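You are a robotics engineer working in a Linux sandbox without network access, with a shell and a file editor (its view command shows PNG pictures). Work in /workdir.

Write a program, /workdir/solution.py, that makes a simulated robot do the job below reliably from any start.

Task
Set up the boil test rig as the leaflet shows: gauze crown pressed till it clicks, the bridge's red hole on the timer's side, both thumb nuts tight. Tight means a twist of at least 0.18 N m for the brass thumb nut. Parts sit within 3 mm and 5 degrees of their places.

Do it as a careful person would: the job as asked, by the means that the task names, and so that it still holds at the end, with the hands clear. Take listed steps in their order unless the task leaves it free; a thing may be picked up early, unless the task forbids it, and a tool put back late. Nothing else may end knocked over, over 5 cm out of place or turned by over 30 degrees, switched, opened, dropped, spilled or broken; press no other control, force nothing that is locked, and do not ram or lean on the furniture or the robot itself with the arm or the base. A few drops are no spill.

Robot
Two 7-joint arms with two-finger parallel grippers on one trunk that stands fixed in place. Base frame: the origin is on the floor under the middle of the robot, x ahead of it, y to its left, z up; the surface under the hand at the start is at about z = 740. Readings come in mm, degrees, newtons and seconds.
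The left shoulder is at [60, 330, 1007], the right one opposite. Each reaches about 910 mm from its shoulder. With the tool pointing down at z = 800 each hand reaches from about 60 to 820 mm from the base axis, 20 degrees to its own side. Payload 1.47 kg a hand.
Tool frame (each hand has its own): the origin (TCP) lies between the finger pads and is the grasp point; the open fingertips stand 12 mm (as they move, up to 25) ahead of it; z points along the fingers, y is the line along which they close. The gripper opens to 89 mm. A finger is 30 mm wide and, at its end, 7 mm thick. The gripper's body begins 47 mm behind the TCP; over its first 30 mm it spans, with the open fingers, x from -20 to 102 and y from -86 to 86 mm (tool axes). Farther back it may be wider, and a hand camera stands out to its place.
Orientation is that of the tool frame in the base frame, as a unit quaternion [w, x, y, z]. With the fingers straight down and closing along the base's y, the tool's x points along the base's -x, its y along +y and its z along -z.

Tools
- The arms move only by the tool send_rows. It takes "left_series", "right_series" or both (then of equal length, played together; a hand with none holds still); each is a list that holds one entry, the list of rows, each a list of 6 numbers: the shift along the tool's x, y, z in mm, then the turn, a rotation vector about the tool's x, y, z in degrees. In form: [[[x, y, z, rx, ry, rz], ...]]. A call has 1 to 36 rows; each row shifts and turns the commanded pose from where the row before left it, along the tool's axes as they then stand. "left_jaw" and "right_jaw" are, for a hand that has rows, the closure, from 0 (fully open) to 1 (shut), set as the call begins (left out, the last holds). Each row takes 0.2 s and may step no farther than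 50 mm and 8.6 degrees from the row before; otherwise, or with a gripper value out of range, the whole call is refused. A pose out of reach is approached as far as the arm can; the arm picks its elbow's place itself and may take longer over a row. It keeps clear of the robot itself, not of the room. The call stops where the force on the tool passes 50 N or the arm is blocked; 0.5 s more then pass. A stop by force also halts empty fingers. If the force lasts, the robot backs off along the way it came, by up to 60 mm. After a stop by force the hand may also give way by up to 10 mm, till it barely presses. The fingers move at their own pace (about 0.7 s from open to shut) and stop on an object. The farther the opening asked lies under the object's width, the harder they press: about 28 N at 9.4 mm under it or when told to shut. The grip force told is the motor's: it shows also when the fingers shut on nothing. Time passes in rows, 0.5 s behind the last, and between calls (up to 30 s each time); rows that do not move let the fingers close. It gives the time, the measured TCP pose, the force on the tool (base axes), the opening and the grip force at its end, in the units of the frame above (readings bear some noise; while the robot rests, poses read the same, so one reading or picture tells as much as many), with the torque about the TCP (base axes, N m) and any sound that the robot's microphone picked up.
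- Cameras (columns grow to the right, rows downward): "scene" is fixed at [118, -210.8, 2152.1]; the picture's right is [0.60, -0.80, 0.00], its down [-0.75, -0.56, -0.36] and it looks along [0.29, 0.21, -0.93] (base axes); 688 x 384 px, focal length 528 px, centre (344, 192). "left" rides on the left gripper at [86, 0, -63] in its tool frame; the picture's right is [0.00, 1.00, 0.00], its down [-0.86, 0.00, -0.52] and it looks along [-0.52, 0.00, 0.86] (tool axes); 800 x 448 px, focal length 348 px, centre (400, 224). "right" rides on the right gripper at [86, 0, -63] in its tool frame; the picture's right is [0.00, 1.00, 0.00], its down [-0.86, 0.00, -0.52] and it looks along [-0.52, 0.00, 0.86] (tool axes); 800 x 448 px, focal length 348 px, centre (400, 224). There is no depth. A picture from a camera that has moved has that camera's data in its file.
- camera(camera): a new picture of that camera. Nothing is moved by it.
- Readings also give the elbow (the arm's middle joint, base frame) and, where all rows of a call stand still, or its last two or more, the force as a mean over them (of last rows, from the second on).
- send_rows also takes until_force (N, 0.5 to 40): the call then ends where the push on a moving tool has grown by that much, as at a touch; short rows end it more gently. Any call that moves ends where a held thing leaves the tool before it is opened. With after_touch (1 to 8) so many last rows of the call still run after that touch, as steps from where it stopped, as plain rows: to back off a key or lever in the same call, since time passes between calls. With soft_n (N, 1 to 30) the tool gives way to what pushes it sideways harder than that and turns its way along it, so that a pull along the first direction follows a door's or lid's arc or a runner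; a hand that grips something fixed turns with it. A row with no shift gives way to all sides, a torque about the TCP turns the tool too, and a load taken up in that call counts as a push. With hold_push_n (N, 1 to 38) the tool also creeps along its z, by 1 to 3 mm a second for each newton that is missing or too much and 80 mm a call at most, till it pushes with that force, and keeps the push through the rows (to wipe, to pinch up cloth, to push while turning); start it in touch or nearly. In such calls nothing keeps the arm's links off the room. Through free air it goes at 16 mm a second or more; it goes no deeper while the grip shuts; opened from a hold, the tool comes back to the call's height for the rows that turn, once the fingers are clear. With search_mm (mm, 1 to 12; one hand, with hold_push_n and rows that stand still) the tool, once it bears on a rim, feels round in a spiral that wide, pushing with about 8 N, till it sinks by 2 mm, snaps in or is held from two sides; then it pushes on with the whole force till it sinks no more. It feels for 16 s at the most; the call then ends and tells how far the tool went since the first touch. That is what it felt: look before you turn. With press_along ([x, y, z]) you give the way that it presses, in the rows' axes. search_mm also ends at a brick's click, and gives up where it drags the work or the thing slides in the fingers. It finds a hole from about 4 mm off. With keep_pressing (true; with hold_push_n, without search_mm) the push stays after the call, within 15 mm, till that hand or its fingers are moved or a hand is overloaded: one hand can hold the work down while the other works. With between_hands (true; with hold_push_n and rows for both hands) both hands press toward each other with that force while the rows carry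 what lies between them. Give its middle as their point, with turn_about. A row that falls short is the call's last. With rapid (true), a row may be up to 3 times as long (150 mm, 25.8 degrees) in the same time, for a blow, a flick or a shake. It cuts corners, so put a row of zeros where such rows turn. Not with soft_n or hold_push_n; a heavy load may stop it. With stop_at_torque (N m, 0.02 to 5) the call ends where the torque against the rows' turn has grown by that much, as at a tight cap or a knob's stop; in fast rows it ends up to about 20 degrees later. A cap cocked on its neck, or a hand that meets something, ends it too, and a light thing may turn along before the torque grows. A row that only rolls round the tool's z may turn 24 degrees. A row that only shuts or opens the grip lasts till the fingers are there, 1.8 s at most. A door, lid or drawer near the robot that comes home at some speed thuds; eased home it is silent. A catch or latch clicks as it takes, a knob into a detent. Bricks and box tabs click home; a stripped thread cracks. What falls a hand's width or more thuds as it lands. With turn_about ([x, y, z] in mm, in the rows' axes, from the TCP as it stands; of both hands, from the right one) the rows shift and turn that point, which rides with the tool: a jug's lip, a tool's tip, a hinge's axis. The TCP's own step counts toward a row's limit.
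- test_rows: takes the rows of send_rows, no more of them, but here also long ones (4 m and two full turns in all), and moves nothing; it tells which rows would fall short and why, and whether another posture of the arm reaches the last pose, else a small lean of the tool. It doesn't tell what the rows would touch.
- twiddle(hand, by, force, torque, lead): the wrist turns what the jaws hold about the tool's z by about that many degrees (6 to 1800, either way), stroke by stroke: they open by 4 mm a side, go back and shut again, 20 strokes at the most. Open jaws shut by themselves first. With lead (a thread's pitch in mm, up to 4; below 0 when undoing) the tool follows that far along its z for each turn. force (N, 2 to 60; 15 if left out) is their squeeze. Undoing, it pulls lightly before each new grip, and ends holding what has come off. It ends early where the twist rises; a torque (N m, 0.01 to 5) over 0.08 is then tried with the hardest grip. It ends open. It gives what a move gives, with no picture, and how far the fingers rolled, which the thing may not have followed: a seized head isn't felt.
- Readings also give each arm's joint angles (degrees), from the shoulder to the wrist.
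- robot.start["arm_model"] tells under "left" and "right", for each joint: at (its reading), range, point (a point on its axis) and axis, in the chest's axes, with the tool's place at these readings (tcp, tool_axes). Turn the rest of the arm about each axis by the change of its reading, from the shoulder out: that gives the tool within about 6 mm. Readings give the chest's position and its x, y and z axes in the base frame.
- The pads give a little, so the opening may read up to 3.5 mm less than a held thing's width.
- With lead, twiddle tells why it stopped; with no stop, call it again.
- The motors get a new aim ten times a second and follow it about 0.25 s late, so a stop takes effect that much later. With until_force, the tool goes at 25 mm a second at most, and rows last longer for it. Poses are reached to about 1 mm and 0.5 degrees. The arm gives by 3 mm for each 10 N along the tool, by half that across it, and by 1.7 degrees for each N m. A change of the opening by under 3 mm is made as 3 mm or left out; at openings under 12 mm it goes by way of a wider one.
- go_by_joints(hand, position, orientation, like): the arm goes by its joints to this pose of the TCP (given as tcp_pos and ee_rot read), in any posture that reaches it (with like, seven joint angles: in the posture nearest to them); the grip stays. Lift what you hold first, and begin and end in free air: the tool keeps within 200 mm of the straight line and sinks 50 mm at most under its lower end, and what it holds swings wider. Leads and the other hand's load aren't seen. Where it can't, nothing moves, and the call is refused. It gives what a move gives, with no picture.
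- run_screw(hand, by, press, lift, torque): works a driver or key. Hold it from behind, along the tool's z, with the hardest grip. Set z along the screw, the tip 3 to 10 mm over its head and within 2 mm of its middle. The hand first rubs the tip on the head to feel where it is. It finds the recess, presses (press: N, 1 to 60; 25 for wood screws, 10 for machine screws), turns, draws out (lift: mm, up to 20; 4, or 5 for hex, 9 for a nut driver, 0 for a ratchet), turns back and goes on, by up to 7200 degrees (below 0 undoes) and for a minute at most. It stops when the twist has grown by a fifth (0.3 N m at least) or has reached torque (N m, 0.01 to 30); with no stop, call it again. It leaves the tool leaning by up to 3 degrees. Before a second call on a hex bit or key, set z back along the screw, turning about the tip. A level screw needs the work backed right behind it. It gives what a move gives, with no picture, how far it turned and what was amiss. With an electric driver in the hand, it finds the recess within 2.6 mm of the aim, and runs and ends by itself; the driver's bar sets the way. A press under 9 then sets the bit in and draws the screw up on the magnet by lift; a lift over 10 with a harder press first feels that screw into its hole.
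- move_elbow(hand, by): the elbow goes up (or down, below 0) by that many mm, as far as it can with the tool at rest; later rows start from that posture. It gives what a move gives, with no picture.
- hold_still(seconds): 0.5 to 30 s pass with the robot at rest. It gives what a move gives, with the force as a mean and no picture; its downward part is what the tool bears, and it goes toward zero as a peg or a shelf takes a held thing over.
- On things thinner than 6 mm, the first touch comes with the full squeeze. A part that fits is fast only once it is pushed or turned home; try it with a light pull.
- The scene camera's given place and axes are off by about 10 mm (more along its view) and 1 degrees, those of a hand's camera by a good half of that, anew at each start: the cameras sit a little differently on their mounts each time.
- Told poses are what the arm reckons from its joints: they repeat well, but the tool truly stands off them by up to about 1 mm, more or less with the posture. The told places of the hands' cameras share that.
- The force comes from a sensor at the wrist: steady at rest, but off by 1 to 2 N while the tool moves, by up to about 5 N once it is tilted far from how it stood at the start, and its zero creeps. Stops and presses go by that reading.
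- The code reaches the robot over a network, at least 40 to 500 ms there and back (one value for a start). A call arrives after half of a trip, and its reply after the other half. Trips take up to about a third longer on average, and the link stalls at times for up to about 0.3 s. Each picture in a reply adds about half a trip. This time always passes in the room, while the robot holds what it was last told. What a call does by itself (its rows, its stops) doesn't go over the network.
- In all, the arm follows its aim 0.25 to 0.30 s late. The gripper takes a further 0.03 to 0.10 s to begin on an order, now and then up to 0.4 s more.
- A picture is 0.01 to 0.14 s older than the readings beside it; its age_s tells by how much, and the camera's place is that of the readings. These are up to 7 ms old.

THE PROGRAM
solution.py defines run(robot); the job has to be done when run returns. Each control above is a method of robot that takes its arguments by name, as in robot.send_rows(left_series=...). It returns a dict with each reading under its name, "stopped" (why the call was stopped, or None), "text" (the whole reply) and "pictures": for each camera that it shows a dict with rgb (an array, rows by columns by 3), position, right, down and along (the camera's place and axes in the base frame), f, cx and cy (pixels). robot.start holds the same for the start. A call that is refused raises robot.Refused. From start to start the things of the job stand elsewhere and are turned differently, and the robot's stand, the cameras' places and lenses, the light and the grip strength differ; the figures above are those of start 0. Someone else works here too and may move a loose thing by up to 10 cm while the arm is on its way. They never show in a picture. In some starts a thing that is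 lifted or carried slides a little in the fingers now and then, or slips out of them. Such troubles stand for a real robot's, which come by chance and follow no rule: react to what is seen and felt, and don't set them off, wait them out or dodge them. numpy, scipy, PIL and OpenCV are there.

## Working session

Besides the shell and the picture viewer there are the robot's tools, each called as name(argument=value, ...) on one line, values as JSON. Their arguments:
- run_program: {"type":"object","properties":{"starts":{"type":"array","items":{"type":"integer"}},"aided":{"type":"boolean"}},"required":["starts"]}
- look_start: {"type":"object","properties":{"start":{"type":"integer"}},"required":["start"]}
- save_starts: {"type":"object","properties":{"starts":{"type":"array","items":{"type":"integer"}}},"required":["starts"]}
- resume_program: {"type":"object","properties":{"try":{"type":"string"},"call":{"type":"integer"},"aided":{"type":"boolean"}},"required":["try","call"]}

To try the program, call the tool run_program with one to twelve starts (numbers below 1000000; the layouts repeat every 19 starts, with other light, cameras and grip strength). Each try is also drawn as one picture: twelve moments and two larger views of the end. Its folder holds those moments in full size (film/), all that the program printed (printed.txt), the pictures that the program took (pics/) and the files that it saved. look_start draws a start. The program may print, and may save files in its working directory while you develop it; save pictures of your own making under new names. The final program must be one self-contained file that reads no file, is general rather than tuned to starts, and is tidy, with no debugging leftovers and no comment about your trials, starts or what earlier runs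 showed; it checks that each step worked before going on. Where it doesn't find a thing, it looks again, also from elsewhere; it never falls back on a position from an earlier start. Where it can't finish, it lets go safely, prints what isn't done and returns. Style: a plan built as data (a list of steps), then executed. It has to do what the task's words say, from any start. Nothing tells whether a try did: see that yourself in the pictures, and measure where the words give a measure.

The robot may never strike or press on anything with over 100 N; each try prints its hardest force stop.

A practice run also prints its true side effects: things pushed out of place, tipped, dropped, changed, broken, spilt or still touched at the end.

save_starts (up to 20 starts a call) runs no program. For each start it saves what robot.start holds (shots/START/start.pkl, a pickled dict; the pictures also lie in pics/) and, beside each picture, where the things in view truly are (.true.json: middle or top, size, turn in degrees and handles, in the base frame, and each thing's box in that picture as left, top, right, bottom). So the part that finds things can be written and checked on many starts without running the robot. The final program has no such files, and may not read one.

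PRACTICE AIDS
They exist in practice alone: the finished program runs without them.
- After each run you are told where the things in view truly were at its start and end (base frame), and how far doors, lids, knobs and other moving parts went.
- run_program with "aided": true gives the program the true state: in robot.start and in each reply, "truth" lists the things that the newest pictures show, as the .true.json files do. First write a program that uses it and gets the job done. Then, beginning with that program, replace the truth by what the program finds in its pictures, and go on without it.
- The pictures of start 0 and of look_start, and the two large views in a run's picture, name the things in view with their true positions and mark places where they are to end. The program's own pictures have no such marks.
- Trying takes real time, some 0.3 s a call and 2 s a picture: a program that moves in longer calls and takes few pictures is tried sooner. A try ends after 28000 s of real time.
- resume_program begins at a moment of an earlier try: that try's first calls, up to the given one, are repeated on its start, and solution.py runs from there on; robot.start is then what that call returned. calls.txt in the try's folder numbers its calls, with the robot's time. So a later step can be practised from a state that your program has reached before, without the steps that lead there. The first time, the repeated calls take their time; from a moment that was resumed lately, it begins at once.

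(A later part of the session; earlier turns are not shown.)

```bash
cd /workdir; cat dev/harness.py; cat dev/build.sh; cat dev/core.py | head -135
```

```text
# ================= dev harness
import pickle as _pk, time as _tm, traceback as _tb, sys as _sys, os as _os, re as _re
np.set_printoptions(precision=1,suppress=True,linewidth=250)
_log=open('log.txt','w');_S=dict(n=0,depth=0,t0=_tm.time(),pics=[],job=None,t=0,truth=None,sup=[])
_NAMES={'cream heat pad':'pad','blue burner cup':'cup','black felt wick':'wick','tall mesh pot stand':'stand','tapered test pot':'pot','vented test pot lid':'lid','half windscreen':'screen','square post':'post','thermometer bridge':'bridge','blue dial thermometer':'blue','red dial thermometer':'red','yellow timer':'timer','gauze crown':'crown','brass thumb nut':'nut'}
def _say(*a): _log.write(_re.sub(r'(?<=\S) +',' ',('%4d %s'%(_S['n'],' '*_S['depth'])+' '.join(map(str,a)))).replace('[ ','[')+'\n');_log.flush()
_print=print
def print(*a):
    _say('PRINT',*a)
    if a[0]!='Done:': _print(*[str(x)[:160] for x in a])
def _vec(T): return np.r_[T[:3,3],turn_of(T[:3,:3])]
def _err(name,T):
    s=SHAPES[name].skin;c=carry(_S['job'].arms[0].rig@T,(s.min(0)+s.max(0))/2);ts=[t for t in _S['truth'] or [] if _NAMES.get(t['name'])==name]
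    if not ts: return ''
    t=min(ts,key=lambda t:np.linalg.norm(c-t['centre']));return 'err%s t%.0f/%d'%((c-t['centre']).round(1),angle(T[:3,2],Z),t['tilt'])
def _fmt(v):
    if isinstance(v,np.ndarray): return str(_vec(v)) if v.shape==(4,4) else str(v) if v.size<9 else 'arr%s'%(v.shape,)
    if isinstance(v,(float,np.floating)): return '%.2f'%v
    if isinstance(v,(tuple,list)): return '('+' '.join(_fmt(x) for x in v[:8])+')'
    n=type(v).__name__
    if n=='Thing': return '<%s %s t%.0f>'%(v.name,v.middle.round(1),angle(v.pose[:3,2],Z))
    if n=='Arm': return v.hand
    if n=='Step': return repr(v.text[:14])
    if n=='Move':
        R=(inverse(v.thing.pose)@v.take)[:3,:3]
        return 'Move(%s %s c%.1f w%.0f p%.0f lean%.0f/%.0f %s)'%(v.arm.hand,v.thing.name,v.cost,v.width,np.degrees(np.arctan2(-R[2,0],-R[2,2])),angle(v.take[:3,2],-Z),angle(v.leave[:3,2],-Z),'seat' if v.seats else 'STAGE')
    return n if n in('View','Job','Search','Shape') else str(v)
class _Proxy:
    def __init__(s,r): s.r=r;s.start=r.start;s.Refused=r.Refused
    def __getattr__(s,name):
        def call(**kw):
            _S['n']+=1
            try: r=getattr(s.r,name)(**kw)
            except s.r.Refused as e: _say('REFUSED',name,e);raise
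            _S['t']=r.get('time',_S['t'])
            if name=='camera':
                h=kw['camera'];a=[a for a in _S['job'].arms if a.hand==h][0];p=dict(r['pictures'][h]);p.pop('rgb');_S['truth']=r.get('truth')
                _S['pics'].append(dict(n=_S['n'],hand=h,pic=p,truth=r.get('truth'),tool=a.tool,width=a.width,rig=a.rig,mount=a.camera.mount,wood=a.camera.wood,load=a.load and a.load.name,hold=a.hold,things=[(t.name,t.pose,t.loose) for t in _S['job'].things]))
                return r
            h=kw.get('hand') or ('left' if 'left_series' in kw else 'right');a=[a for a in _S['job'].arms if a.hand==h][0]
            extra=[_re.sub(r' \((left|right) hand\): the force on the tool changed by as much.*',' TOUCH',x)[:400] for x in r['text'].split('\n') if x and not x.startswith(('left_','right_','chest','time')) and 'joints allow a turn' not in x]
            opts={k:(np.round(v,2) if k!='hand' else v) for k,v in kw.items() if 'series' not in k and k not in('position','orientation','like','press_along','hand')}
            if h+'_tcp_pos' in r and (opts.keys()-{h+'_jaw'} or extra or r['stopped'] or len(kw.get(h+'_series',[[]])[0])<2 or VERBOSE):
                _say('.',h[0],name.replace('send_rows',''),*['%s=%s'%kv for kv in opts.items()],'p',carry(inverse(a.rig),r[h+'_tcp_pos']).round(1),'F',np.array(r[h+'_contact_force']),'w',r[h+'_grip_width'],r[h+'_grasp_force'],*extra,*(['STOPPED=',r['stopped'],'T',r[h+'_ft_torque']] if name=='twiddle' else []))
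            return r
        return call
def _trace(cls,name,before=False,post=None):
    f=getattr(cls,name,None)
    if f is None: return
    def g(*a,**k):
        args=' '.join(_fmt(x) for x in a[1:])
        if before: _say('>',name,args,'[%.0fs/%.0fs]'%(_S['t'],_tm.time()-_S['t0']))
        _S['depth']+=1;_S['sup']=[];r=None
        try: r=f(*a,**k)
        finally:
            _S['depth']-=1
            if not before or r is not None or post: _say('<',name,'' if before or post else args,_fmt(r) if r is not None and type(r).__name__!='View' else '',post(*a) if post else '',*_S['sup'][:7]);_S['sup']=[]
        return r
    setattr(cls,name,g)
_support=support
def support(shape,T,views,scene=()):
    r=_support(shape,T,views,scene);f=_sys._getframe(1)
    while f.f_code.co_name.startswith('<'): f=f.f_back
    if f.f_code.co_name in('take','calibrate'): _say('support','%.2f/%d'%r,_vec(T)[:3])
    elif f.f_code.co_name not in('belief','best'): _S['sup'].append('%.2f'%r[0]+('/%d'%r[1])*(not _S['sup']))
    return r
VERBOSE=False;RESUME=None;STOP=None
for _n in 'do take lay insert survey review tighten press'.split(): _trace(Job,_n,True)
_trace(Job,'calibrate',True,lambda j,a:'%s %s'%(_vec(a.rig),_vec(inverse(a.camera.told)@a.camera.mount)))
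_trace(Job,'locate',False,lambda j,t:_fmt(t)+_err(t.name,t.pose))
_trace(Job,'examine',False,lambda j,t,v:'')
_trace(Job,'inspect',False,lambda j,a,**k:'%s %s'%(_vec(inverse(a.hold)),_err(a.load.name,a.tool@a.hold)))
_trace(Job,'check',False,lambda j,a,t,s:_fmt(t)+' off %.1f %.1f '%apart(nearest_alike(t.name,s.pose,t.pose),t.pose)+_err(t.name,t.pose))
for _n in 'seat_of lower'.split(): _trace(Job,_n,False,lambda *a:'')
def _checkpoint(job,k):
    _pk.dump(dict(k=k,n=_S['n'],things=[(t.name,t.pose,t.loose,t.fast) for t in job.things],arms=[dict({f:getattr(a,f) for f in('rig','zero','pivots','axes','tip')},mount=a.camera.mount,wood=a.camera.wood,reply={x:y for x,y in a.reply.items() if x!='pictures'}) for a in job.arms]),open('ck%d.pkl'%k,'wb'))
    _pk.dump(_S['pics'],open('pics.pkl','wb'));_say('CHECKPOINT',k)
_init=Job.__init__
def _newinit(s,robot):
    _S['job']=s
    if RESUME: robot.start=_pk.load(open('/workdir/shots/0/start.pkl','rb'))
    _init(s,robot)
Job.__init__=_newinit
_survey=Job.survey
def _newsurvey(job):
    if not RESUME:
        _survey(job);_say(*[_fmt(t) for t in job.things]);return
    c=_pk.load(open('/workdir/runs/'+RESUME,'rb'));_S['n']=c['n'];_S['k0']=c['k']
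    job.things=[Thing(*t) for t in c['things']]
    for a,d in zip(job.arms,c['arms']):
        a.camera.mount=d.pop('mount');a.camera.wood=d.pop('wood');a.__dict__.update(d)
Job.survey=_newsurvey
_do=Job.do
def _newdo(job,step):
    k=PLAN.index(step)
    if k<_S.get('k0',0): return
    _checkpoint(job,k)
    if k==STOP: raise KeyboardInterrupt
    return _do(job,step)
Job.do=_newdo
_run=run
def run(robot):
    try: _run(_Proxy(robot))
    except KeyboardInterrupt: pass
    except BaseException: _say(_tb.format_exc());_print('EXC',_tb.format_exc()[-300:])
    _pk.dump(_S['pics'],open('pics.pkl','wb'));_print('calls',_S['n'],'sim %.0f real %.0f cpu %.0f'%(_S['t'],_tm.time()-_S['t0'],_tm.process_time()))
#!/bin/bash
# dev build: src + harness + extra python lines given as arguments
cd /workdir; cat src/*.py dev/harness.py > solution.py; for l in "$@"; do echo "$l" >> solution.py; done; python3 -m py_compile solution.py && rm -rf __pycache__
import glob,pickle,time,sys,os,json
for _f in sorted(glob.glob('/workdir/src/*.py')): exec(compile(open(_f).read(),_f,'exec'))
np.set_printoptions(precision=2,suppress=True,linewidth=170)
def tool_of(state,h):
    q=state[h+'_ee_rot'];return pose(Rotation.from_quat([*q[1:],q[0]]).as_matrix(),state[h+'_tcp_pos'])
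def load(path,cal=None):
    log=pickle.load(open(path,'rb'));cams={l['hand']:Camera(l['pic'],tool_of(l['state'],l['hand'])) for l in log[:2]}
    if cal is not None:
        for c,v in zip(cams.values(),cal): c.mount=c.told@pose(turn_by(v[3:]),v[:3])
    vs=[View(l['pic'],cams[l['hand']],Camera(l['pic'],np.eye(4)).told@inverse(cams[l['hand']].told),l['state'][l['hand']+'_grip_width']) for l in log]
    for v,l in zip(vs,log): v.name=l['name'];v.hand=l['hand']
    return vs,cams,log
def vec(T): return np.r_[T[:3,3],turn_of(T[:3,:3])]
def overlay(view,things,box=None,sc=3,scene=(),pad=12,size=None,label=''):
    P=[]
    for shape,T in things:
        e=view.edges(shape,T,scene)
        if len(e):
            _,_,st,off=view.match(e,T,1.5);P.append(np.c_[view.project(carry(T,e[:,:3]))[0],st*np.exp(-(off/.9)**2)])
    P=np.vstack(P) if P else np.zeros((0,3))
    if box is None:
        uv=np.vstack([view.project(carry(T,s.skin))[0] for s,T in things]);c=(uv.min(0)+uv.max(0))/2;h=np.ptp(uv,axis=0).max()/2+pad
        box=(*(c-h),*(c+h))
        if size: sc=size/(2*h)
    w,h=int(round((box[2]-box[0])*sc)),int(round((box[3]-box[1])*sc))
    im=cv2.warpAffine(view.rgb[:,:,::-1].copy(),np.array([[sc,0,-box[0]*sc],[0,sc,-box[1]*sc]],float),(w,h),flags=cv2.INTER_CUBIC)
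    im=(255*(im/255.)**.75).astype('u1')
    for u,v,g in P: cv2.circle(im,(int(16*(u-box[0])*sc),int(16*(v-box[1])*sc)),12,(0,255,0) if g>.4 else (0,0,255),-1,cv2.LINE_AA,4)
    cv2.putText(im,label,(2,11),0,.4,(0,255,255),1)
    return im
def grid(ims,cols,out='/tmp/a.png'):
    h=max(i.shape[0] for i in ims);w=max(i.shape[1] for i in ims)
    ims=[np.pad(i,((0,h-i.shape[0]),(0,w-i.shape[1]),(0,0))) for i in ims]
    while len(ims)%cols: ims.append(ims[0]*0)
    cv2.imwrite(out,np.vstack([np.hstack(ims[i:i+cols]) for i in range(0,len(ims),cols)]))
NAMES={'cream heat pad':'pad','blue burner cup':'cup','black felt wick':'wick','tall mesh pot stand':'stand','tapered test pot':'pot','vented test pot lid':'lid','half windscreen':'screen','square post':'post','thermometer bridge':'bridge','blue dial thermometer':'blue','red dial thermometer':'red','yellow timer':'timer','gauze crown':'crown','brass thumb nut':'nut'}
def truths(log):
    out={}
    for l in log:
        for t in l['truth'] or []: out[(NAMES.get(t['name'],t['name']),tuple(t['centre']))]=t
    return [(k[0],t) for k,t in sorted(out.items())]
def ortho(view,T,ra,rb,sc,step=10,gamma=.7,lines=True):
    """picture on the xy plane of T; columns = x, rows = y"""
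    A,B=np.meshgrid(np.arange(ra[0],ra[1],1/sc),np.arange(rb[0],rb[1],1/sc))
    uv=view.project(carry(T,np.stack([A,B,0*A],-1)))[0].astype('f4')
    im=cv2.remap(np.ascontiguousarray(view.rgb[:,:,::-1]),uv,None,cv2.INTER_CUBIC)
    im=(255*(im/255.)**gamma).astype('u1')
    if not lines: return im
    ov=im.copy()
    for t in range(-(-ra[0]//step)*step,ra[1],step): cv2.line(ov,(int((t-ra[0])*sc),0),(int((t-ra[0])*sc),9999),(0,255,0),1)
    for t in range(-(-rb[0]//step)*step,rb[1],step): cv2.line(ov,(0,int((t-rb[0])*sc)),(9999,int((t-rb[0])*sc)),(0,255,0),1)
    im=cv2.addWeighted(im,.8,ov,.2,0);g2=step*(1 if step*sc>34 else 2)
    for t in range(-(-ra[0]//g2)*g2,ra[1],g2): cv2.putText(im,str(t),(int((t-ra[0])*sc)+1,10),0,.35,(0,255,255),1)
    for t in range(-(-rb[0]//g2)*g2,rb[1],g2): cv2.putText(im,str(t),(0,int((t-rb[0])*sc)-1),0,.35,(0,255,255),1)
    return im
def refine_dims(builder,p,groups,reaches=(2,1.5,1.5,1.2,1.2),sigma=1.,slack=(5,5)):
    """groups: list of [T, views, scene]; joint fit of dims and poses"""
    keys=list(p);x=np.array([p[k] for k in keys],float);x0=x.copy();n=len(x)
    for reach in reaches:
        sh=builder(**dict(zip(keys,x)));alt=[]
        for i in range(n):
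            for d in (.003,-.003):
                a=builder(**dict(zip(keys,x+d*np.eye(n)[i])))
                if a.edges.shape==sh.edges.shape and a.walls.shape==sh.walls.shape: alt.append((a,d));break
        Hs=np.eye(n)/sigma**2;gs=(x-x0)/sigma**2;back=[];sup=[]
        for g in groups:
            T,views,scene=g;H=np.zeros((n+6,n+6));b=np.zeros(n+6);H[n:,n:]=np.diag(1/np.repeat(slack,6//len(slack)).astype(float)**2)
            for v in views:
                eye=carry(inverse(T),v.pose[:3,3]);E=sh.outline(eye);m=v.sees(carry(T,E[:,:3]),[(sh,T),*scene])
                if not m.any():continue
                found,normal,st,off=v.match(E[m],T,reach);P=carry(T,E[m,:3]);err,sl,_=v.misfit(P,found,normal);sl=sl@v.pose[:3,:3].T
                J=[]
                for a,d in alt:
                    A=a.outline(eye);J.append((((A[m,:3]-E[m,:3])@T[:3,:3].T)*sl).sum(1)/d if A.shape==E.shape else 0*err)
                J=np.c_[np.array(J).T,sl,np.radians(np.cross(P-T[:3,3],sl))];w=st/(1+(err/(.5*reach))**2)**2
                H+=J.T@(J*w[:,None]);b+=J.T@(w*err);sup.append(st*np.exp(-(off/.9)**2))
            Di=np.linalg.inv(H[n:,n:]);Hs+=H[:n,:n]-H[:n,n:]@Di@H[n:,:n];gs+=b[:n]-H[:n,n:]@Di@b[n:];back.append((Di,H[n:,:n],b[n:]))
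        dx=-1.4*np.linalg.solve(Hs,gs);x+=dx
        for g,(Di,B,b) in zip(groups,back):
            s=-Di@(b+B@dx);g[0]=shift(s[:3])@swing(turn_by(s[3:]),g[0][:3,3])@g[0]
    print('support %.3f'%np.concatenate(sup).mean(),{k:round(float(v),2) for k,v in zip(keys,x)})
    return dict(zip(keys,x))
def rig_of(log):
    posts=[t['centre'] for l in log for t in l['truth'] or [] if t['name']=='square post'][:2]
    return shift([posts[0][0]+85,max(p[1] for p in posts)+255,762])
def percal(vs,C,names,height=762,hands=('left','right'),report=False):
    sh=SHAPES['plate'];out=[]
    for h in hands:
        pv=[v for v in vs if v.hand==h and v.name in names]
        for it in range(2):
            Ts=[max((fit(sh,shift(d)@C,[v],reaches=(3,2,1.5),slack=(2,.3)) for d in([0,0,0],[1.5,0,0],[-1.5,0,0],[0,1.5,0],[0,-1.5,0])[:5 if it==0 else 1]),key=lambda T:support(sh,T,[v])) for v in pv]
            sup=[support(sh,T,[v])[0] for v,T in zip(pv,Ts)]
            C1=calibrate(pv,Ts,height)
            if it==0:C=C1
        if report: print(h,vec(C1),vec(pv[0].camera.mount),np.array(sup),np.array([support(sh,C1,[v])[0] for v in pv]))
        out.append(np.r_[vec(pv[0].camera.mount),vec(C1)])
    return np.array(out)

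def rigload(path,cal):
    """views in the rig frame"""
    cal=np.load(cal);vs,cams,log=load(path,cal[:,:6])
    for v in vs:
        c=cal[int(v.hand=='right'),6:];B=inverse(pose(turn_by(c[3:]),c[:3]));v.tool=B@v.tool
    C=rig_of(log)[:3,3];tr=[(n,dict(t,centre=np.array(t['centre'])-C)) for n,t in truths(log)]
    return vs,tr
def survey(s): return rigload(f'survey/{s}.pkl',f'dev/rig_s{s}.npy')
def true_pose(n,t):
    """pose of an upright part from truth"""
    R=spin(Z,t['yaw']+90);m=bbox(n)
    return pose(R,t['centre']-R@m)
def best_fit(sh,Ts,views,scene=(),**kw): return max((fit(sh,T,views,scene,**kw) for T in Ts),key=lambda T:support(sh,T,views,scene)[0])
def set_wood(vs):
    g=np.stack(np.meshgrid(np.arange(-220,85,5),np.arange(-370,370,5),[-10]),-1).reshape(-1,3);g=g[(abs(g[:,1])>135)|(g[:,0]<-160)]
    for v in vs[:2]: v.camera.wood=np.median(sample(v.rgb,v.project(g[v.sees(g,())])[0]),0)

def bbox(n): return (SHAPES[n].skin.min(0)+SHAPES[n].skin.max(0))/2
def runpics(run):
    """views of a dev run by call number; each has .rec (load, hold, things, truth)"""
    run=glob.glob(f'/workdir/runs/{run}*')[0];recs=pickle.load(open(run+'/pics.pkl','rb'));files=sorted(glob.glob(run+'/pics/*_[lr]*.png'),key=lambda f:int(os.path.basename(f).split('_')[0]))[-len(recs):]
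    class D(dict):
        def __missing__(s,n):
            r,f=[(r,f) for r,f in zip(recs,files) if r['n']==n][0];c=Camera(r['pic'],r['rig']@r['tool']);c.mount=r['mount'];c.wood=r['wood'];tool=r['tool']
            if int(os.path.basename(run)[:3])<12:
                M,B={'right':([81.53,-2.65,-69.05,-24.65,-23.67,87.51],[.76,-.74,.32,.05,.05,-.27]),'left':([88.71,1.06,-65.96,-24.6,-24.8,87.39],[.31,-.16,-.03,-.13,.01,.16])}[r['hand']]
                c.mount=pose(turn_by(M[3:]),M[:3]);tool=pose(turn_by(B[3:]),B[:3])@tool
            v=View(dict(r['pic'],rgb=cv2.imread(f)[:,:,::-1]),c,tool,r['width']);v.rec=r;v.file=f;s[n]=v;return v
    d=D();d.recs=recs;return d
def scene_of(v,*but): return [(SHAPES[n],T) for n,T,l in v.rec['things'] if n not in but]
def thing_of(v,name,near=None): return min((T for n,T,l in v.rec['things'] if n==name),key=lambda T:0 if near is None else np.linalg.norm(T[:3,3]-near))
def full(v,things,scene=(),sc=1,label=''): return overlay(v,things,(0,0,800,448),sc,scene,label=label)
```

```bash
cd /workdir; cat src/30_vision.py src/35_search.py
```

```text
# ---------------------------------------------------------------- vision

def sample(image, uv):
    """Image values at pixel positions of any layout."""
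    flat = np.ascontiguousarray(uv, np.float32).reshape(-1, 2)
    flat = np.vstack([flat, np.zeros((-len(flat) % 1024, 2), np.float32)]).reshape(-1, 1024, 2)
    if not len(flat):
        return np.zeros(uv.shape[:-1] + image.shape[2:], image.dtype)
    values = cv2.remap(image, flat, None, cv2.INTER_LINEAR).reshape(-1, *image.shape[2:])
    return values[:uv.size // 2].reshape(uv.shape[:-1] + image.shape[2:])


class Camera:
    """What has been learnt about a hand camera: how it sits on its mount, and its colour cast."""

    def __init__(self, picture, tool):
        axes = Rotation.from_matrix(np.c_[picture["right"], picture["down"], picture["along"]]).as_matrix()
        self.mount = self.told = inverse(tool) @ pose(axes, picture["position"])
        self.wood = np.array([170.0, 135.0, 90.0])


class View:
    """One picture from a hand camera."""

    def __init__(self, picture, camera, tool, width):
        self.camera, self.tool, self.width = camera, tool, width
        self.f, self.centre = picture["f"], np.array([picture["cx"], picture["cy"]]) - .5
        self.rgb = np.ascontiguousarray(picture["rgb"][..., :3])
        self.size = np.array(self.rgb.shape[1::-1])
        self.tones = cv2.GaussianBlur(np.sqrt(self.rgb.astype(np.float32) + 8) * 20, (0, 0), .6)

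    @property
    def pose(self):
        return self.tool @ self.camera.mount

    def within(self, frame):
        """The same view, with its poses given in another frame."""
        view = copy(self)
        view.tool = inverse(frame) @ self.tool
        return view

    @cached_property
    def cues(self):
        """Half-size maps of edges in eight directions and of the paints, from blurred to sharp."""
        dx, dy = (cv2.Sobel(self.tones, -1, *order, scale=1 / 8) for order in ((1, 0), (0, 1)))
        power, double = (dx * dx + dy * dy).sum(-1), ((dx + 1j * dy) ** 2).sum(-1)
        maps = [np.maximum((double * np.exp(-2j * np.pi * k / 8)).real, 0) ** 3 / (power + 10) ** 3 for k in range(8)]
        maps = [cv2.dilate(cv2.blur(m.astype(np.float32), (2, 2)), np.ones((2, 2)))[1::2, 1::2] for m in maps]
        logs = np.log((cv2.resize(self.rgb, None, fx=.5, fy=.5, interpolation=cv2.INTER_AREA) + 6.) / (self.camera.wood + 6))
        colour = logs @ np.array([[1, -1, 0], [0, -1, 1], [1 / 3] * 3]).T
        paints = [np.exp(-(((colour - middle) / spread) ** 2).sum(-1) / 2) for middle, spread in PAINTS.values()]
        levels = []
        for size in (5, 3, 1):
            edges = np.array([cv2.GaussianBlur(cv2.dilate(m, np.ones((size, size))), (0, 0), .3 + .25 * size) for m in maps])
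            levels.append((100 * np.vstack([edges - .7 * edges.mean(0), .8 * np.array(paints)])).astype(np.int8))
        return levels

    def unexplained(self, scene):
        """Half-size map of what shows neither the fingers nor a thing of the scene."""
        known = np.zeros(self.size[::-1] // 2, np.uint8)
        for shape, T in scene:
            points = self.edges(shape, T)[:, :3] if shape.backdrop else shape.skin
            uv = (self.project(carry(T, points))[0] / 2).round().astype(int)
            known[tuple(np.clip(uv, 0, self.size // 2 - 1).T[::-1])] = 1
        known = cv2.morphologyEx(cv2.dilate(known, np.ones((3, 3))), cv2.MORPH_CLOSE, np.ones((5, 5)))
        for box in gripper_boxes(self.width)[:8]:
            corners = np.stack(np.meshgrid(*box.T), -1).reshape(-1, 3)
            cv2.fillConvexPoly(known, cv2.convexHull((self.project(carry(self.tool, corners))[0] / 2).astype(int)), 1)
        return np.pad(known[1:-1, 1:-1] == 0, 1)

    def project(self, points):
        local = carry(inverse(self.pose), points)
        return self.f * local[..., :2] / np.maximum(local[..., 2:], 1) + self.centre, local

    def sees(self, points, scene, margin=3):
        """Which points are in the picture and not behind a finger or a (shape, pose) of the scene."""
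        uv, local = self.project(points)
        seen = (local[:, 2] > 20) & (uv > margin).all(1) & (uv < self.size - 1 - margin).all(1)
        eye, back = self.pose[:3, 3], inverse(self.tool)
        start = carry(back, points[seen])
        ray = carry(back, eye) - start
        fingers = gripper_boxes(self.width)[:8] + [[-.6], [.6]]
        seen[seen] = ~through_boxes(start + 1.5 * unit(ray), ray, fingers)
        for shape, T in scene:
            towards = carry(T, shape.middle) - eye
            near = seen & (np.linalg.norm(np.cross(unit(points - eye), towards), axis=1) < shape.radius)
            if near.any():
                back = inverse(T)
                seen[near] = ~shape.hides(carry(back, points[near]), carry(back, eye))
        return seen

    def edges(self, shape, T, scene=()):
        """The visible edge samples of a shape, in its own frame."""
        edges = shape.outline(carry(inverse(T), self.pose[:3, 3]))
        return edges[self.sees(carry(T, edges[:, :3]), [(shape, T), *scene])]

    def across(self, edges, T):
        """Pixel positions of edge samples, their normals in the picture and their depths."""
        uv, local = self.project(carry(T, edges[:, :3]))
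        along = self.project(carry(T, edges[:, :3] + .1 * edges[:, 3:6]))[0] - uv
        return uv, unit(along[:, ::-1] * (1, -1)), local[:, 2]

    def match(self, edges, T, reach):
        """Looks across each edge sample for a step in the picture. Gives lines and their strength."""
        uv, normal, depth = self.across(edges, T)
        steps = np.arange(-reach - 1, reach + 1.01, .5)
        half = edges[:, 6] * self.f / depth / 2
        half = np.where(half > 0, np.maximum(half, .9), 0)
        along = normal[:, None, ::-1] * (1, -1)
        response = 1
        for side in (1, -1):
            at = uv[:, None] + normal[:, None] * (steps + side * half[:, None])[..., None]
            step = sum(sign * sample(self.tones, at + sign * .6 * normal[:, None] + k * along)
                       for sign in (1, -1) for k in (-1, 1))
            response = response * np.sqrt(np.linalg.norm(step, axis=-1) / 4)
        left, mid, right = response[:, :-2], response[:, 1:-1], response[:, 2:]
        merit = (mid >= left) * (mid > right) * mid / (mid + 10) * np.exp(-(steps[1:-1] / reach) ** 2)
        pick = np.arange(len(uv)), merit.argmax(1)
        bend = np.minimum(left[pick] + right[pick] - 2 * mid[pick], -1e-6)
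        offset = steps[1:-1][pick[1]] + np.clip(.25 * (left[pick] - right[pick]) / bend, -.25, .25)
        strength = (merit[pick] > 0) * mid[pick] ** 2 / (mid[pick] ** 2 + 5 ** 2)
        return uv + offset[:, None] * normal, normal, strength, offset

    def misfit(self, points, found, normal):
        """Pixel distances of points from matched lines, and their gradients in the camera frame."""
        uv, local = self.project(points)
        slope = np.c_[normal * self.f, -((uv - self.centre) * normal).sum(1)] / np.maximum(local[:, 2:], 1)
        return ((uv - found) * normal).sum(1), slope, local


def fit(shape, T, views, scene=(), reaches=(5, 3, 2, 1.5), slack=(20, 20), steps=3, pivot=None):
    """Moves a pose till the shape's edges lie on those in the views.

    slack is how far (mm, degrees) the pose may be off at the pivot, for all axes alike or for each of the six.
    """
    first = T
    stiff = 1 / np.repeat(slack, 6 // len(slack)).astype(float) ** 2
    middle = shape.middle if pivot is None else carry(inverse(T), pivot)
    for reach in reaches:
        lines = [(view, edges[:, :3], *view.match(edges, T, reach)[:3])
                 for view in views for edges in [view.edges(shape, T, scene)] if len(edges)]
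        for _ in range(steps):
            centre = carry(T, middle)
            gone = np.r_[centre - carry(first, middle), turn_of(T[:3, :3] @ first[:3, :3].T)]
            H, g = np.diag(stiff), stiff * gone
            for view, points, found, normal, strength in lines:
                points = carry(T, points)
                error, slope, _ = view.misfit(points, found, normal)
                slope = slope @ view.pose[:3, :3].T
                J = np.c_[slope, np.radians(np.cross(points - centre, slope))]
                weight = strength / (1 + (error / (.35 * reach)) ** 2) ** 2
                H, g = H + J.T @ (J * weight[:, None]), g + J.T @ (weight * error)
            step = -np.linalg.solve(H, g)
            T = shift(step[:3]) @ swing(turn_by(step[3:]), centre) @ T
    return T


def support(shape, T, views, scene=()):
    """The share of the visible edge samples that the views bear out, and their number."""
    good = count = 0
    for view in views:
        edges = view.edges(shape, T, scene)
        if len(edges):
            _, _, strength, offset = view.match(edges, T, 1.5)
            good, count = good + (strength * np.exp(-(offset / .9) ** 2)).sum(), count + len(edges)
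    return good / (count + 10), count


def calibrate(views, sightings, height=None):
    """Finds a camera's mount, and the plate's pose, from where the plate appeared in each view."""
    camera, points = views[0].camera, SHAPES["plate"].edges[::25, :3]
    pixels = [view.project(carry(T, points))[0] for view, T in zip(views, sightings)]
    shown = [((uv > 0) & (uv < view.size)).all(1) for view, uv in zip(views, pixels)]

    def adopt(x):
        camera.mount = camera.told @ pose(turn_by(x[3:6]), x[:3])
        return pose(spin(Z, x[9]), (x[6], x[7], x[8] if height is None else height))

    def errors(x):
        world = carry(adopt(x), points)
        misses = [(view.project(world)[0] - uv)[mask].ravel() / 4 for view, uv, mask in zip(views, pixels, shown)]
        return np.concatenate(misses + [x[:3] / 6, x[3:6] / .4])

    first = np.r_[np.zeros(6), sightings[0][:3, 3], turn_of(sightings[0][:3, :3])[2]]
    return adopt(least_squares(errors, first).x)


# ---------------------------------------------------------------- searching

# Rounds of a search: sharpness of the cues, how far poses are shaken, trials for each pose, poses kept.
CLIMB = ((0, 8, 12, 150), (0, 6, 12, 90), (1, 5, 20, 60), (1, 4, 20, 40), (2, 3, 30, 20), (2, 2, 30, 12), (2, 1.5, 30, 6))


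def middles_of(shape, poses):
    return poses[..., :3, :3] @ shape.middle + poses[..., :3, 3]


def settle(shape, poses):
    """Lowers or raises poses till they touch the ground."""
    points = shape.hull @ poses[..., :3, :3].swapaxes(-1, -2) + poses[..., None, :3, 3]
    return shift(np.multiply.outer((ground(points) - points[..., 2]).max(-1), Z)) @ poses


def spots_in(lo, hi, gap=8):
    return np.stack(np.meshgrid(*(spaced(a, b, gap) for a, b in zip(lo, hi))), -1).reshape(-1, len(lo))


def guesses(name, spots, tilts):
    """Poses in which a thing can rest with its middle over the spots, flat or over the board's edge."""
    shape, period = SHAPES[name], RESTS[name][1]
    spots = np.c_[spots, np.zeros(len(spots))]
    sides = np.c_[BOARD[0] - spots[:, :2], spots[:, :2] - BOARD[1]]
    for tilt in tilts:
        span = period if tilt in (0, 180) else 360
        yaws = spaced(0, span, np.degrees(min(12 / shape.radius, .35))) if span else np.zeros(1)
        flat = spin(Z, yaws) @ spin(Y, tilt)
        cases = [(flat, spots, ground(spots))]
        for side, outward in enumerate((-X, -Y, X, Y)):
            near = spots[(sides.argmax(1) == side) & (np.abs(sides[:, side]) < .7 * shape.radius)]
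            cases += [(spin(np.cross(Z, outward), lean) @ flat, near, BENCH_Z) for lean in (12, 26)]
        for R, at, floor in cases:
            low = ((shape.hull - shape.middle) @ R[:, 2].T).min(0)
            middles = at[:, None] + np.multiply.outer(np.reshape(floor, (-1, 1)) - low, Z)
            yield pose(R, middles - R @ shape.middle).reshape(-1, 4, 4)


class Search:
    """Looks for a shape in some views, leaving aside what the things of a scene explain."""

    def __init__(self, name, views, scene=()):
        self.name, self.shape, self.views, self.scene = name, SHAPES[name], views, scene
        self.twins = TWINS.get(name, np.eye(4)[None])
        self.masks = [view.unexplained(scene) for view in views]

    def rate(self, poses, level, samples=48):
        """How well each of many poses suits the views' cues."""
        total, count = np.zeros((2, 2, len(poses)))
        for view, mask in zip(self.views, self.masks):
            middles, local = view.project(middles_of(self.shape, poses))
            border = view.f * self.shape.radius / np.maximum(local[:, 2:], 1) / 2
            shown = np.flatnonzero(((middles > -border) & (middles < view.size + border)).all(1) & (local[:, 2] > 40))
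            for part in np.array_split(shown, len(shown) * samples // 50000 + 1):
                M = (inverse(view.pose) @ poses[part]).astype(np.float32)
                bearing = -np.einsum("nij,ni->nj", M[:, :3, :3], local[part]) @ BEARINGS.T
                rows = self.shape.looks[bearing.argmax(1), :samples].transpose(0, 2, 1)
                p, d = M[:, :3, :3] @ rows[:, :3] + M[:, :3, 3:], M[:, :3, :3] @ rows[:, 3:6]
                x, y = p[:, 0] / np.maximum(p[:, 2], 1), p[:, 1] / np.maximum(p[:, 2], 1)
                way = np.arctan2(d[:, 1] - y * d[:, 2], d[:, 0] - x * d[:, 2]) * (8 / np.pi) + 12.5
                channel = np.where(rows[:, 6] < 0, way.astype(np.int32) % 8, 8 + rows[:, 6].astype(np.int32))
                u, v = (np.clip(a * (view.f / 2) + (c / 2 + .25), 0, n - 1).astype(np.int32)
                        for a, c, n in zip((x, y), view.centre.tolist(), mask.shape[::-1]))
                pixel = v * mask.shape[1] + u
                usable = mask.ravel()[pixel]
                values = view.cues[level].ravel()[channel * mask.size + pixel]
                for kind, used in enumerate((usable & (channel < 8), usable & (channel >= 8))):
                    total[kind, part] += (values * used).mean(1) / 100
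                    count[kind, part] += used.mean(1)
        edges, colour = total[0] / (count[0] + .1 * len(self.views) ** .7), (total[1] + .004) / (count[1] + .02)
        return edges * np.minimum(.15 + 2.5 * colour, .85 + .4 * colour) if any(self.shape.paint) else edges

    def leaders(self, poses, scores, count, gap):
        """The best poses, no two of which are alike."""
        poses = poses[np.argsort(-scores)[:60 * count]]
        keys = np.c_[middles_of(self.shape, poses), poses[:, :3, 2] * self.shape.radius,
                     poses[:, :3, 0] * self.shape.radius * min(RESTS[self.name][1], 180) / 360]
        tree, free, picks = cKDTree(keys), np.ones(len(keys), bool), []
        while free.any() and len(picks) < count:
            picks.append(free.argmax())
            free[tree.query_ball_point(keys[picks[-1]], gap)] = False
        return poses[picks]

    def fittest(self, trials, level, count, gap):
        """Of each row of trial poses the best one, and of these the leaders."""
        scores = self.rate(trials.reshape(-1, 4, 4), level).reshape(trials.shape[:2])
        return self.leaders(trials[np.arange(len(trials)), scores.argmax(1)], scores.max(1), count, gap)

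    def climb(self, poses, grounded):
        """Shakes rough poses towards better ones, and keeps the best few."""
        dice = np.random.default_rng(0)
        for level, stray, tries, count in CLIMB:
            middles = middles_of(self.shape, poses)[:, None]
            shake = dice.normal(0, stray, (len(poses), tries, 6)) * dice.random((len(poses), tries, 1))
            shake[:, 0] = 0
            R = turn_by(np.degrees(shake[..., 3:] / self.shape.radius).reshape(-1, 3)).reshape(-1, tries, 3, 3)
            trials = shift(middles + shake[..., :3]) @ pose(R) @ shift(-middles) @ poses[:, None]
            if grounded and level == 0:
                trials = settle(self.shape, trials)
            poses = self.fittest(trials, level, count, stray + 1)
            if level == 1:
                poses = self.fittest(poses[:, None] @ self.twins, level, count, stray + 1)
        return poses

    def belief(self, T):
        """How well the views bear out a pose, by edges and colours."""
        return (support(self.shape, T, self.views, self.scene)[0] + self.rate(T[None], 2)[0]) / 2

    def polish(self, T):
        """Fits a pose closely. A thing on level ground stands exactly flat."""
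        T = fit(self.shape, T, self.views, self.scene, (3, 2, 1.5), (3, 4), 2)
        upright = Z * np.sign(T[2, 2])
        flat = swing(turn_onto(T[:3, 2], upright), middles_of(self.shape, T)) @ T
        flat = settle(self.shape, flat)
        middle = middles_of(self.shape, flat)
        if angle(T[:3, 2], upright) < 10 and abs(middle[2] - middles_of(self.shape, T)[2]) < 5:
            flat = fit(self.shape, flat, self.views, self.scene, (3, 2, 1.5), (3, 3, .03, .01, .01, 4), 2)
            if self.belief(flat) > self.belief(T) - (.08 if angle(T[:3, 2], upright) < 4 else .02):
                return flat
        return T

    def best(self, batches, grounded=True, gap=10):
        """The best pose that grows out of batches of rough ones, with the belief in it."""
        poses = np.vstack([poses[np.argsort(-self.rate(poses, 0, 12))[:len(poses) // 25 + 200]] for poses in batches])
        poses = self.climb(self.leaders(poses, self.rate(poses, 0), 300, gap), grounded)
        T = max((fit(self.shape, T, self.views, self.scene, (3, 2, 1.5), (3, 4), 2) for T in poses), key=self.belief)
        shares, counts = np.array([support(self.shape, U, self.views, self.scene) for U in T @ self.twins]).T
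        T = (T @ self.twins)[np.argmax((shares - .2) * (counts + 10) * (1 + .02 * (T @ self.twins)[:, 2, 2]))]
        T = self.polish(T)
        return T, self.belief(T)

    def near(self, T, grounded=True):
        """The best pose close to one that is roughly known."""
        middle, dice = middles_of(self.shape, T), np.random.default_rng(1)
        R = turn_by(dice.normal(0, min(15, 500 / self.shape.radius), (3000, 3)))
        poses = shift(middle + dice.normal(0, 5, (3000, 3))) @ pose(R) @ shift(-middle) @ T
        polished = self.polish(T)
        return max(self.best([poses], False, 4), (polished, self.belief(polished)), key=lambda pair: pair[1])
```

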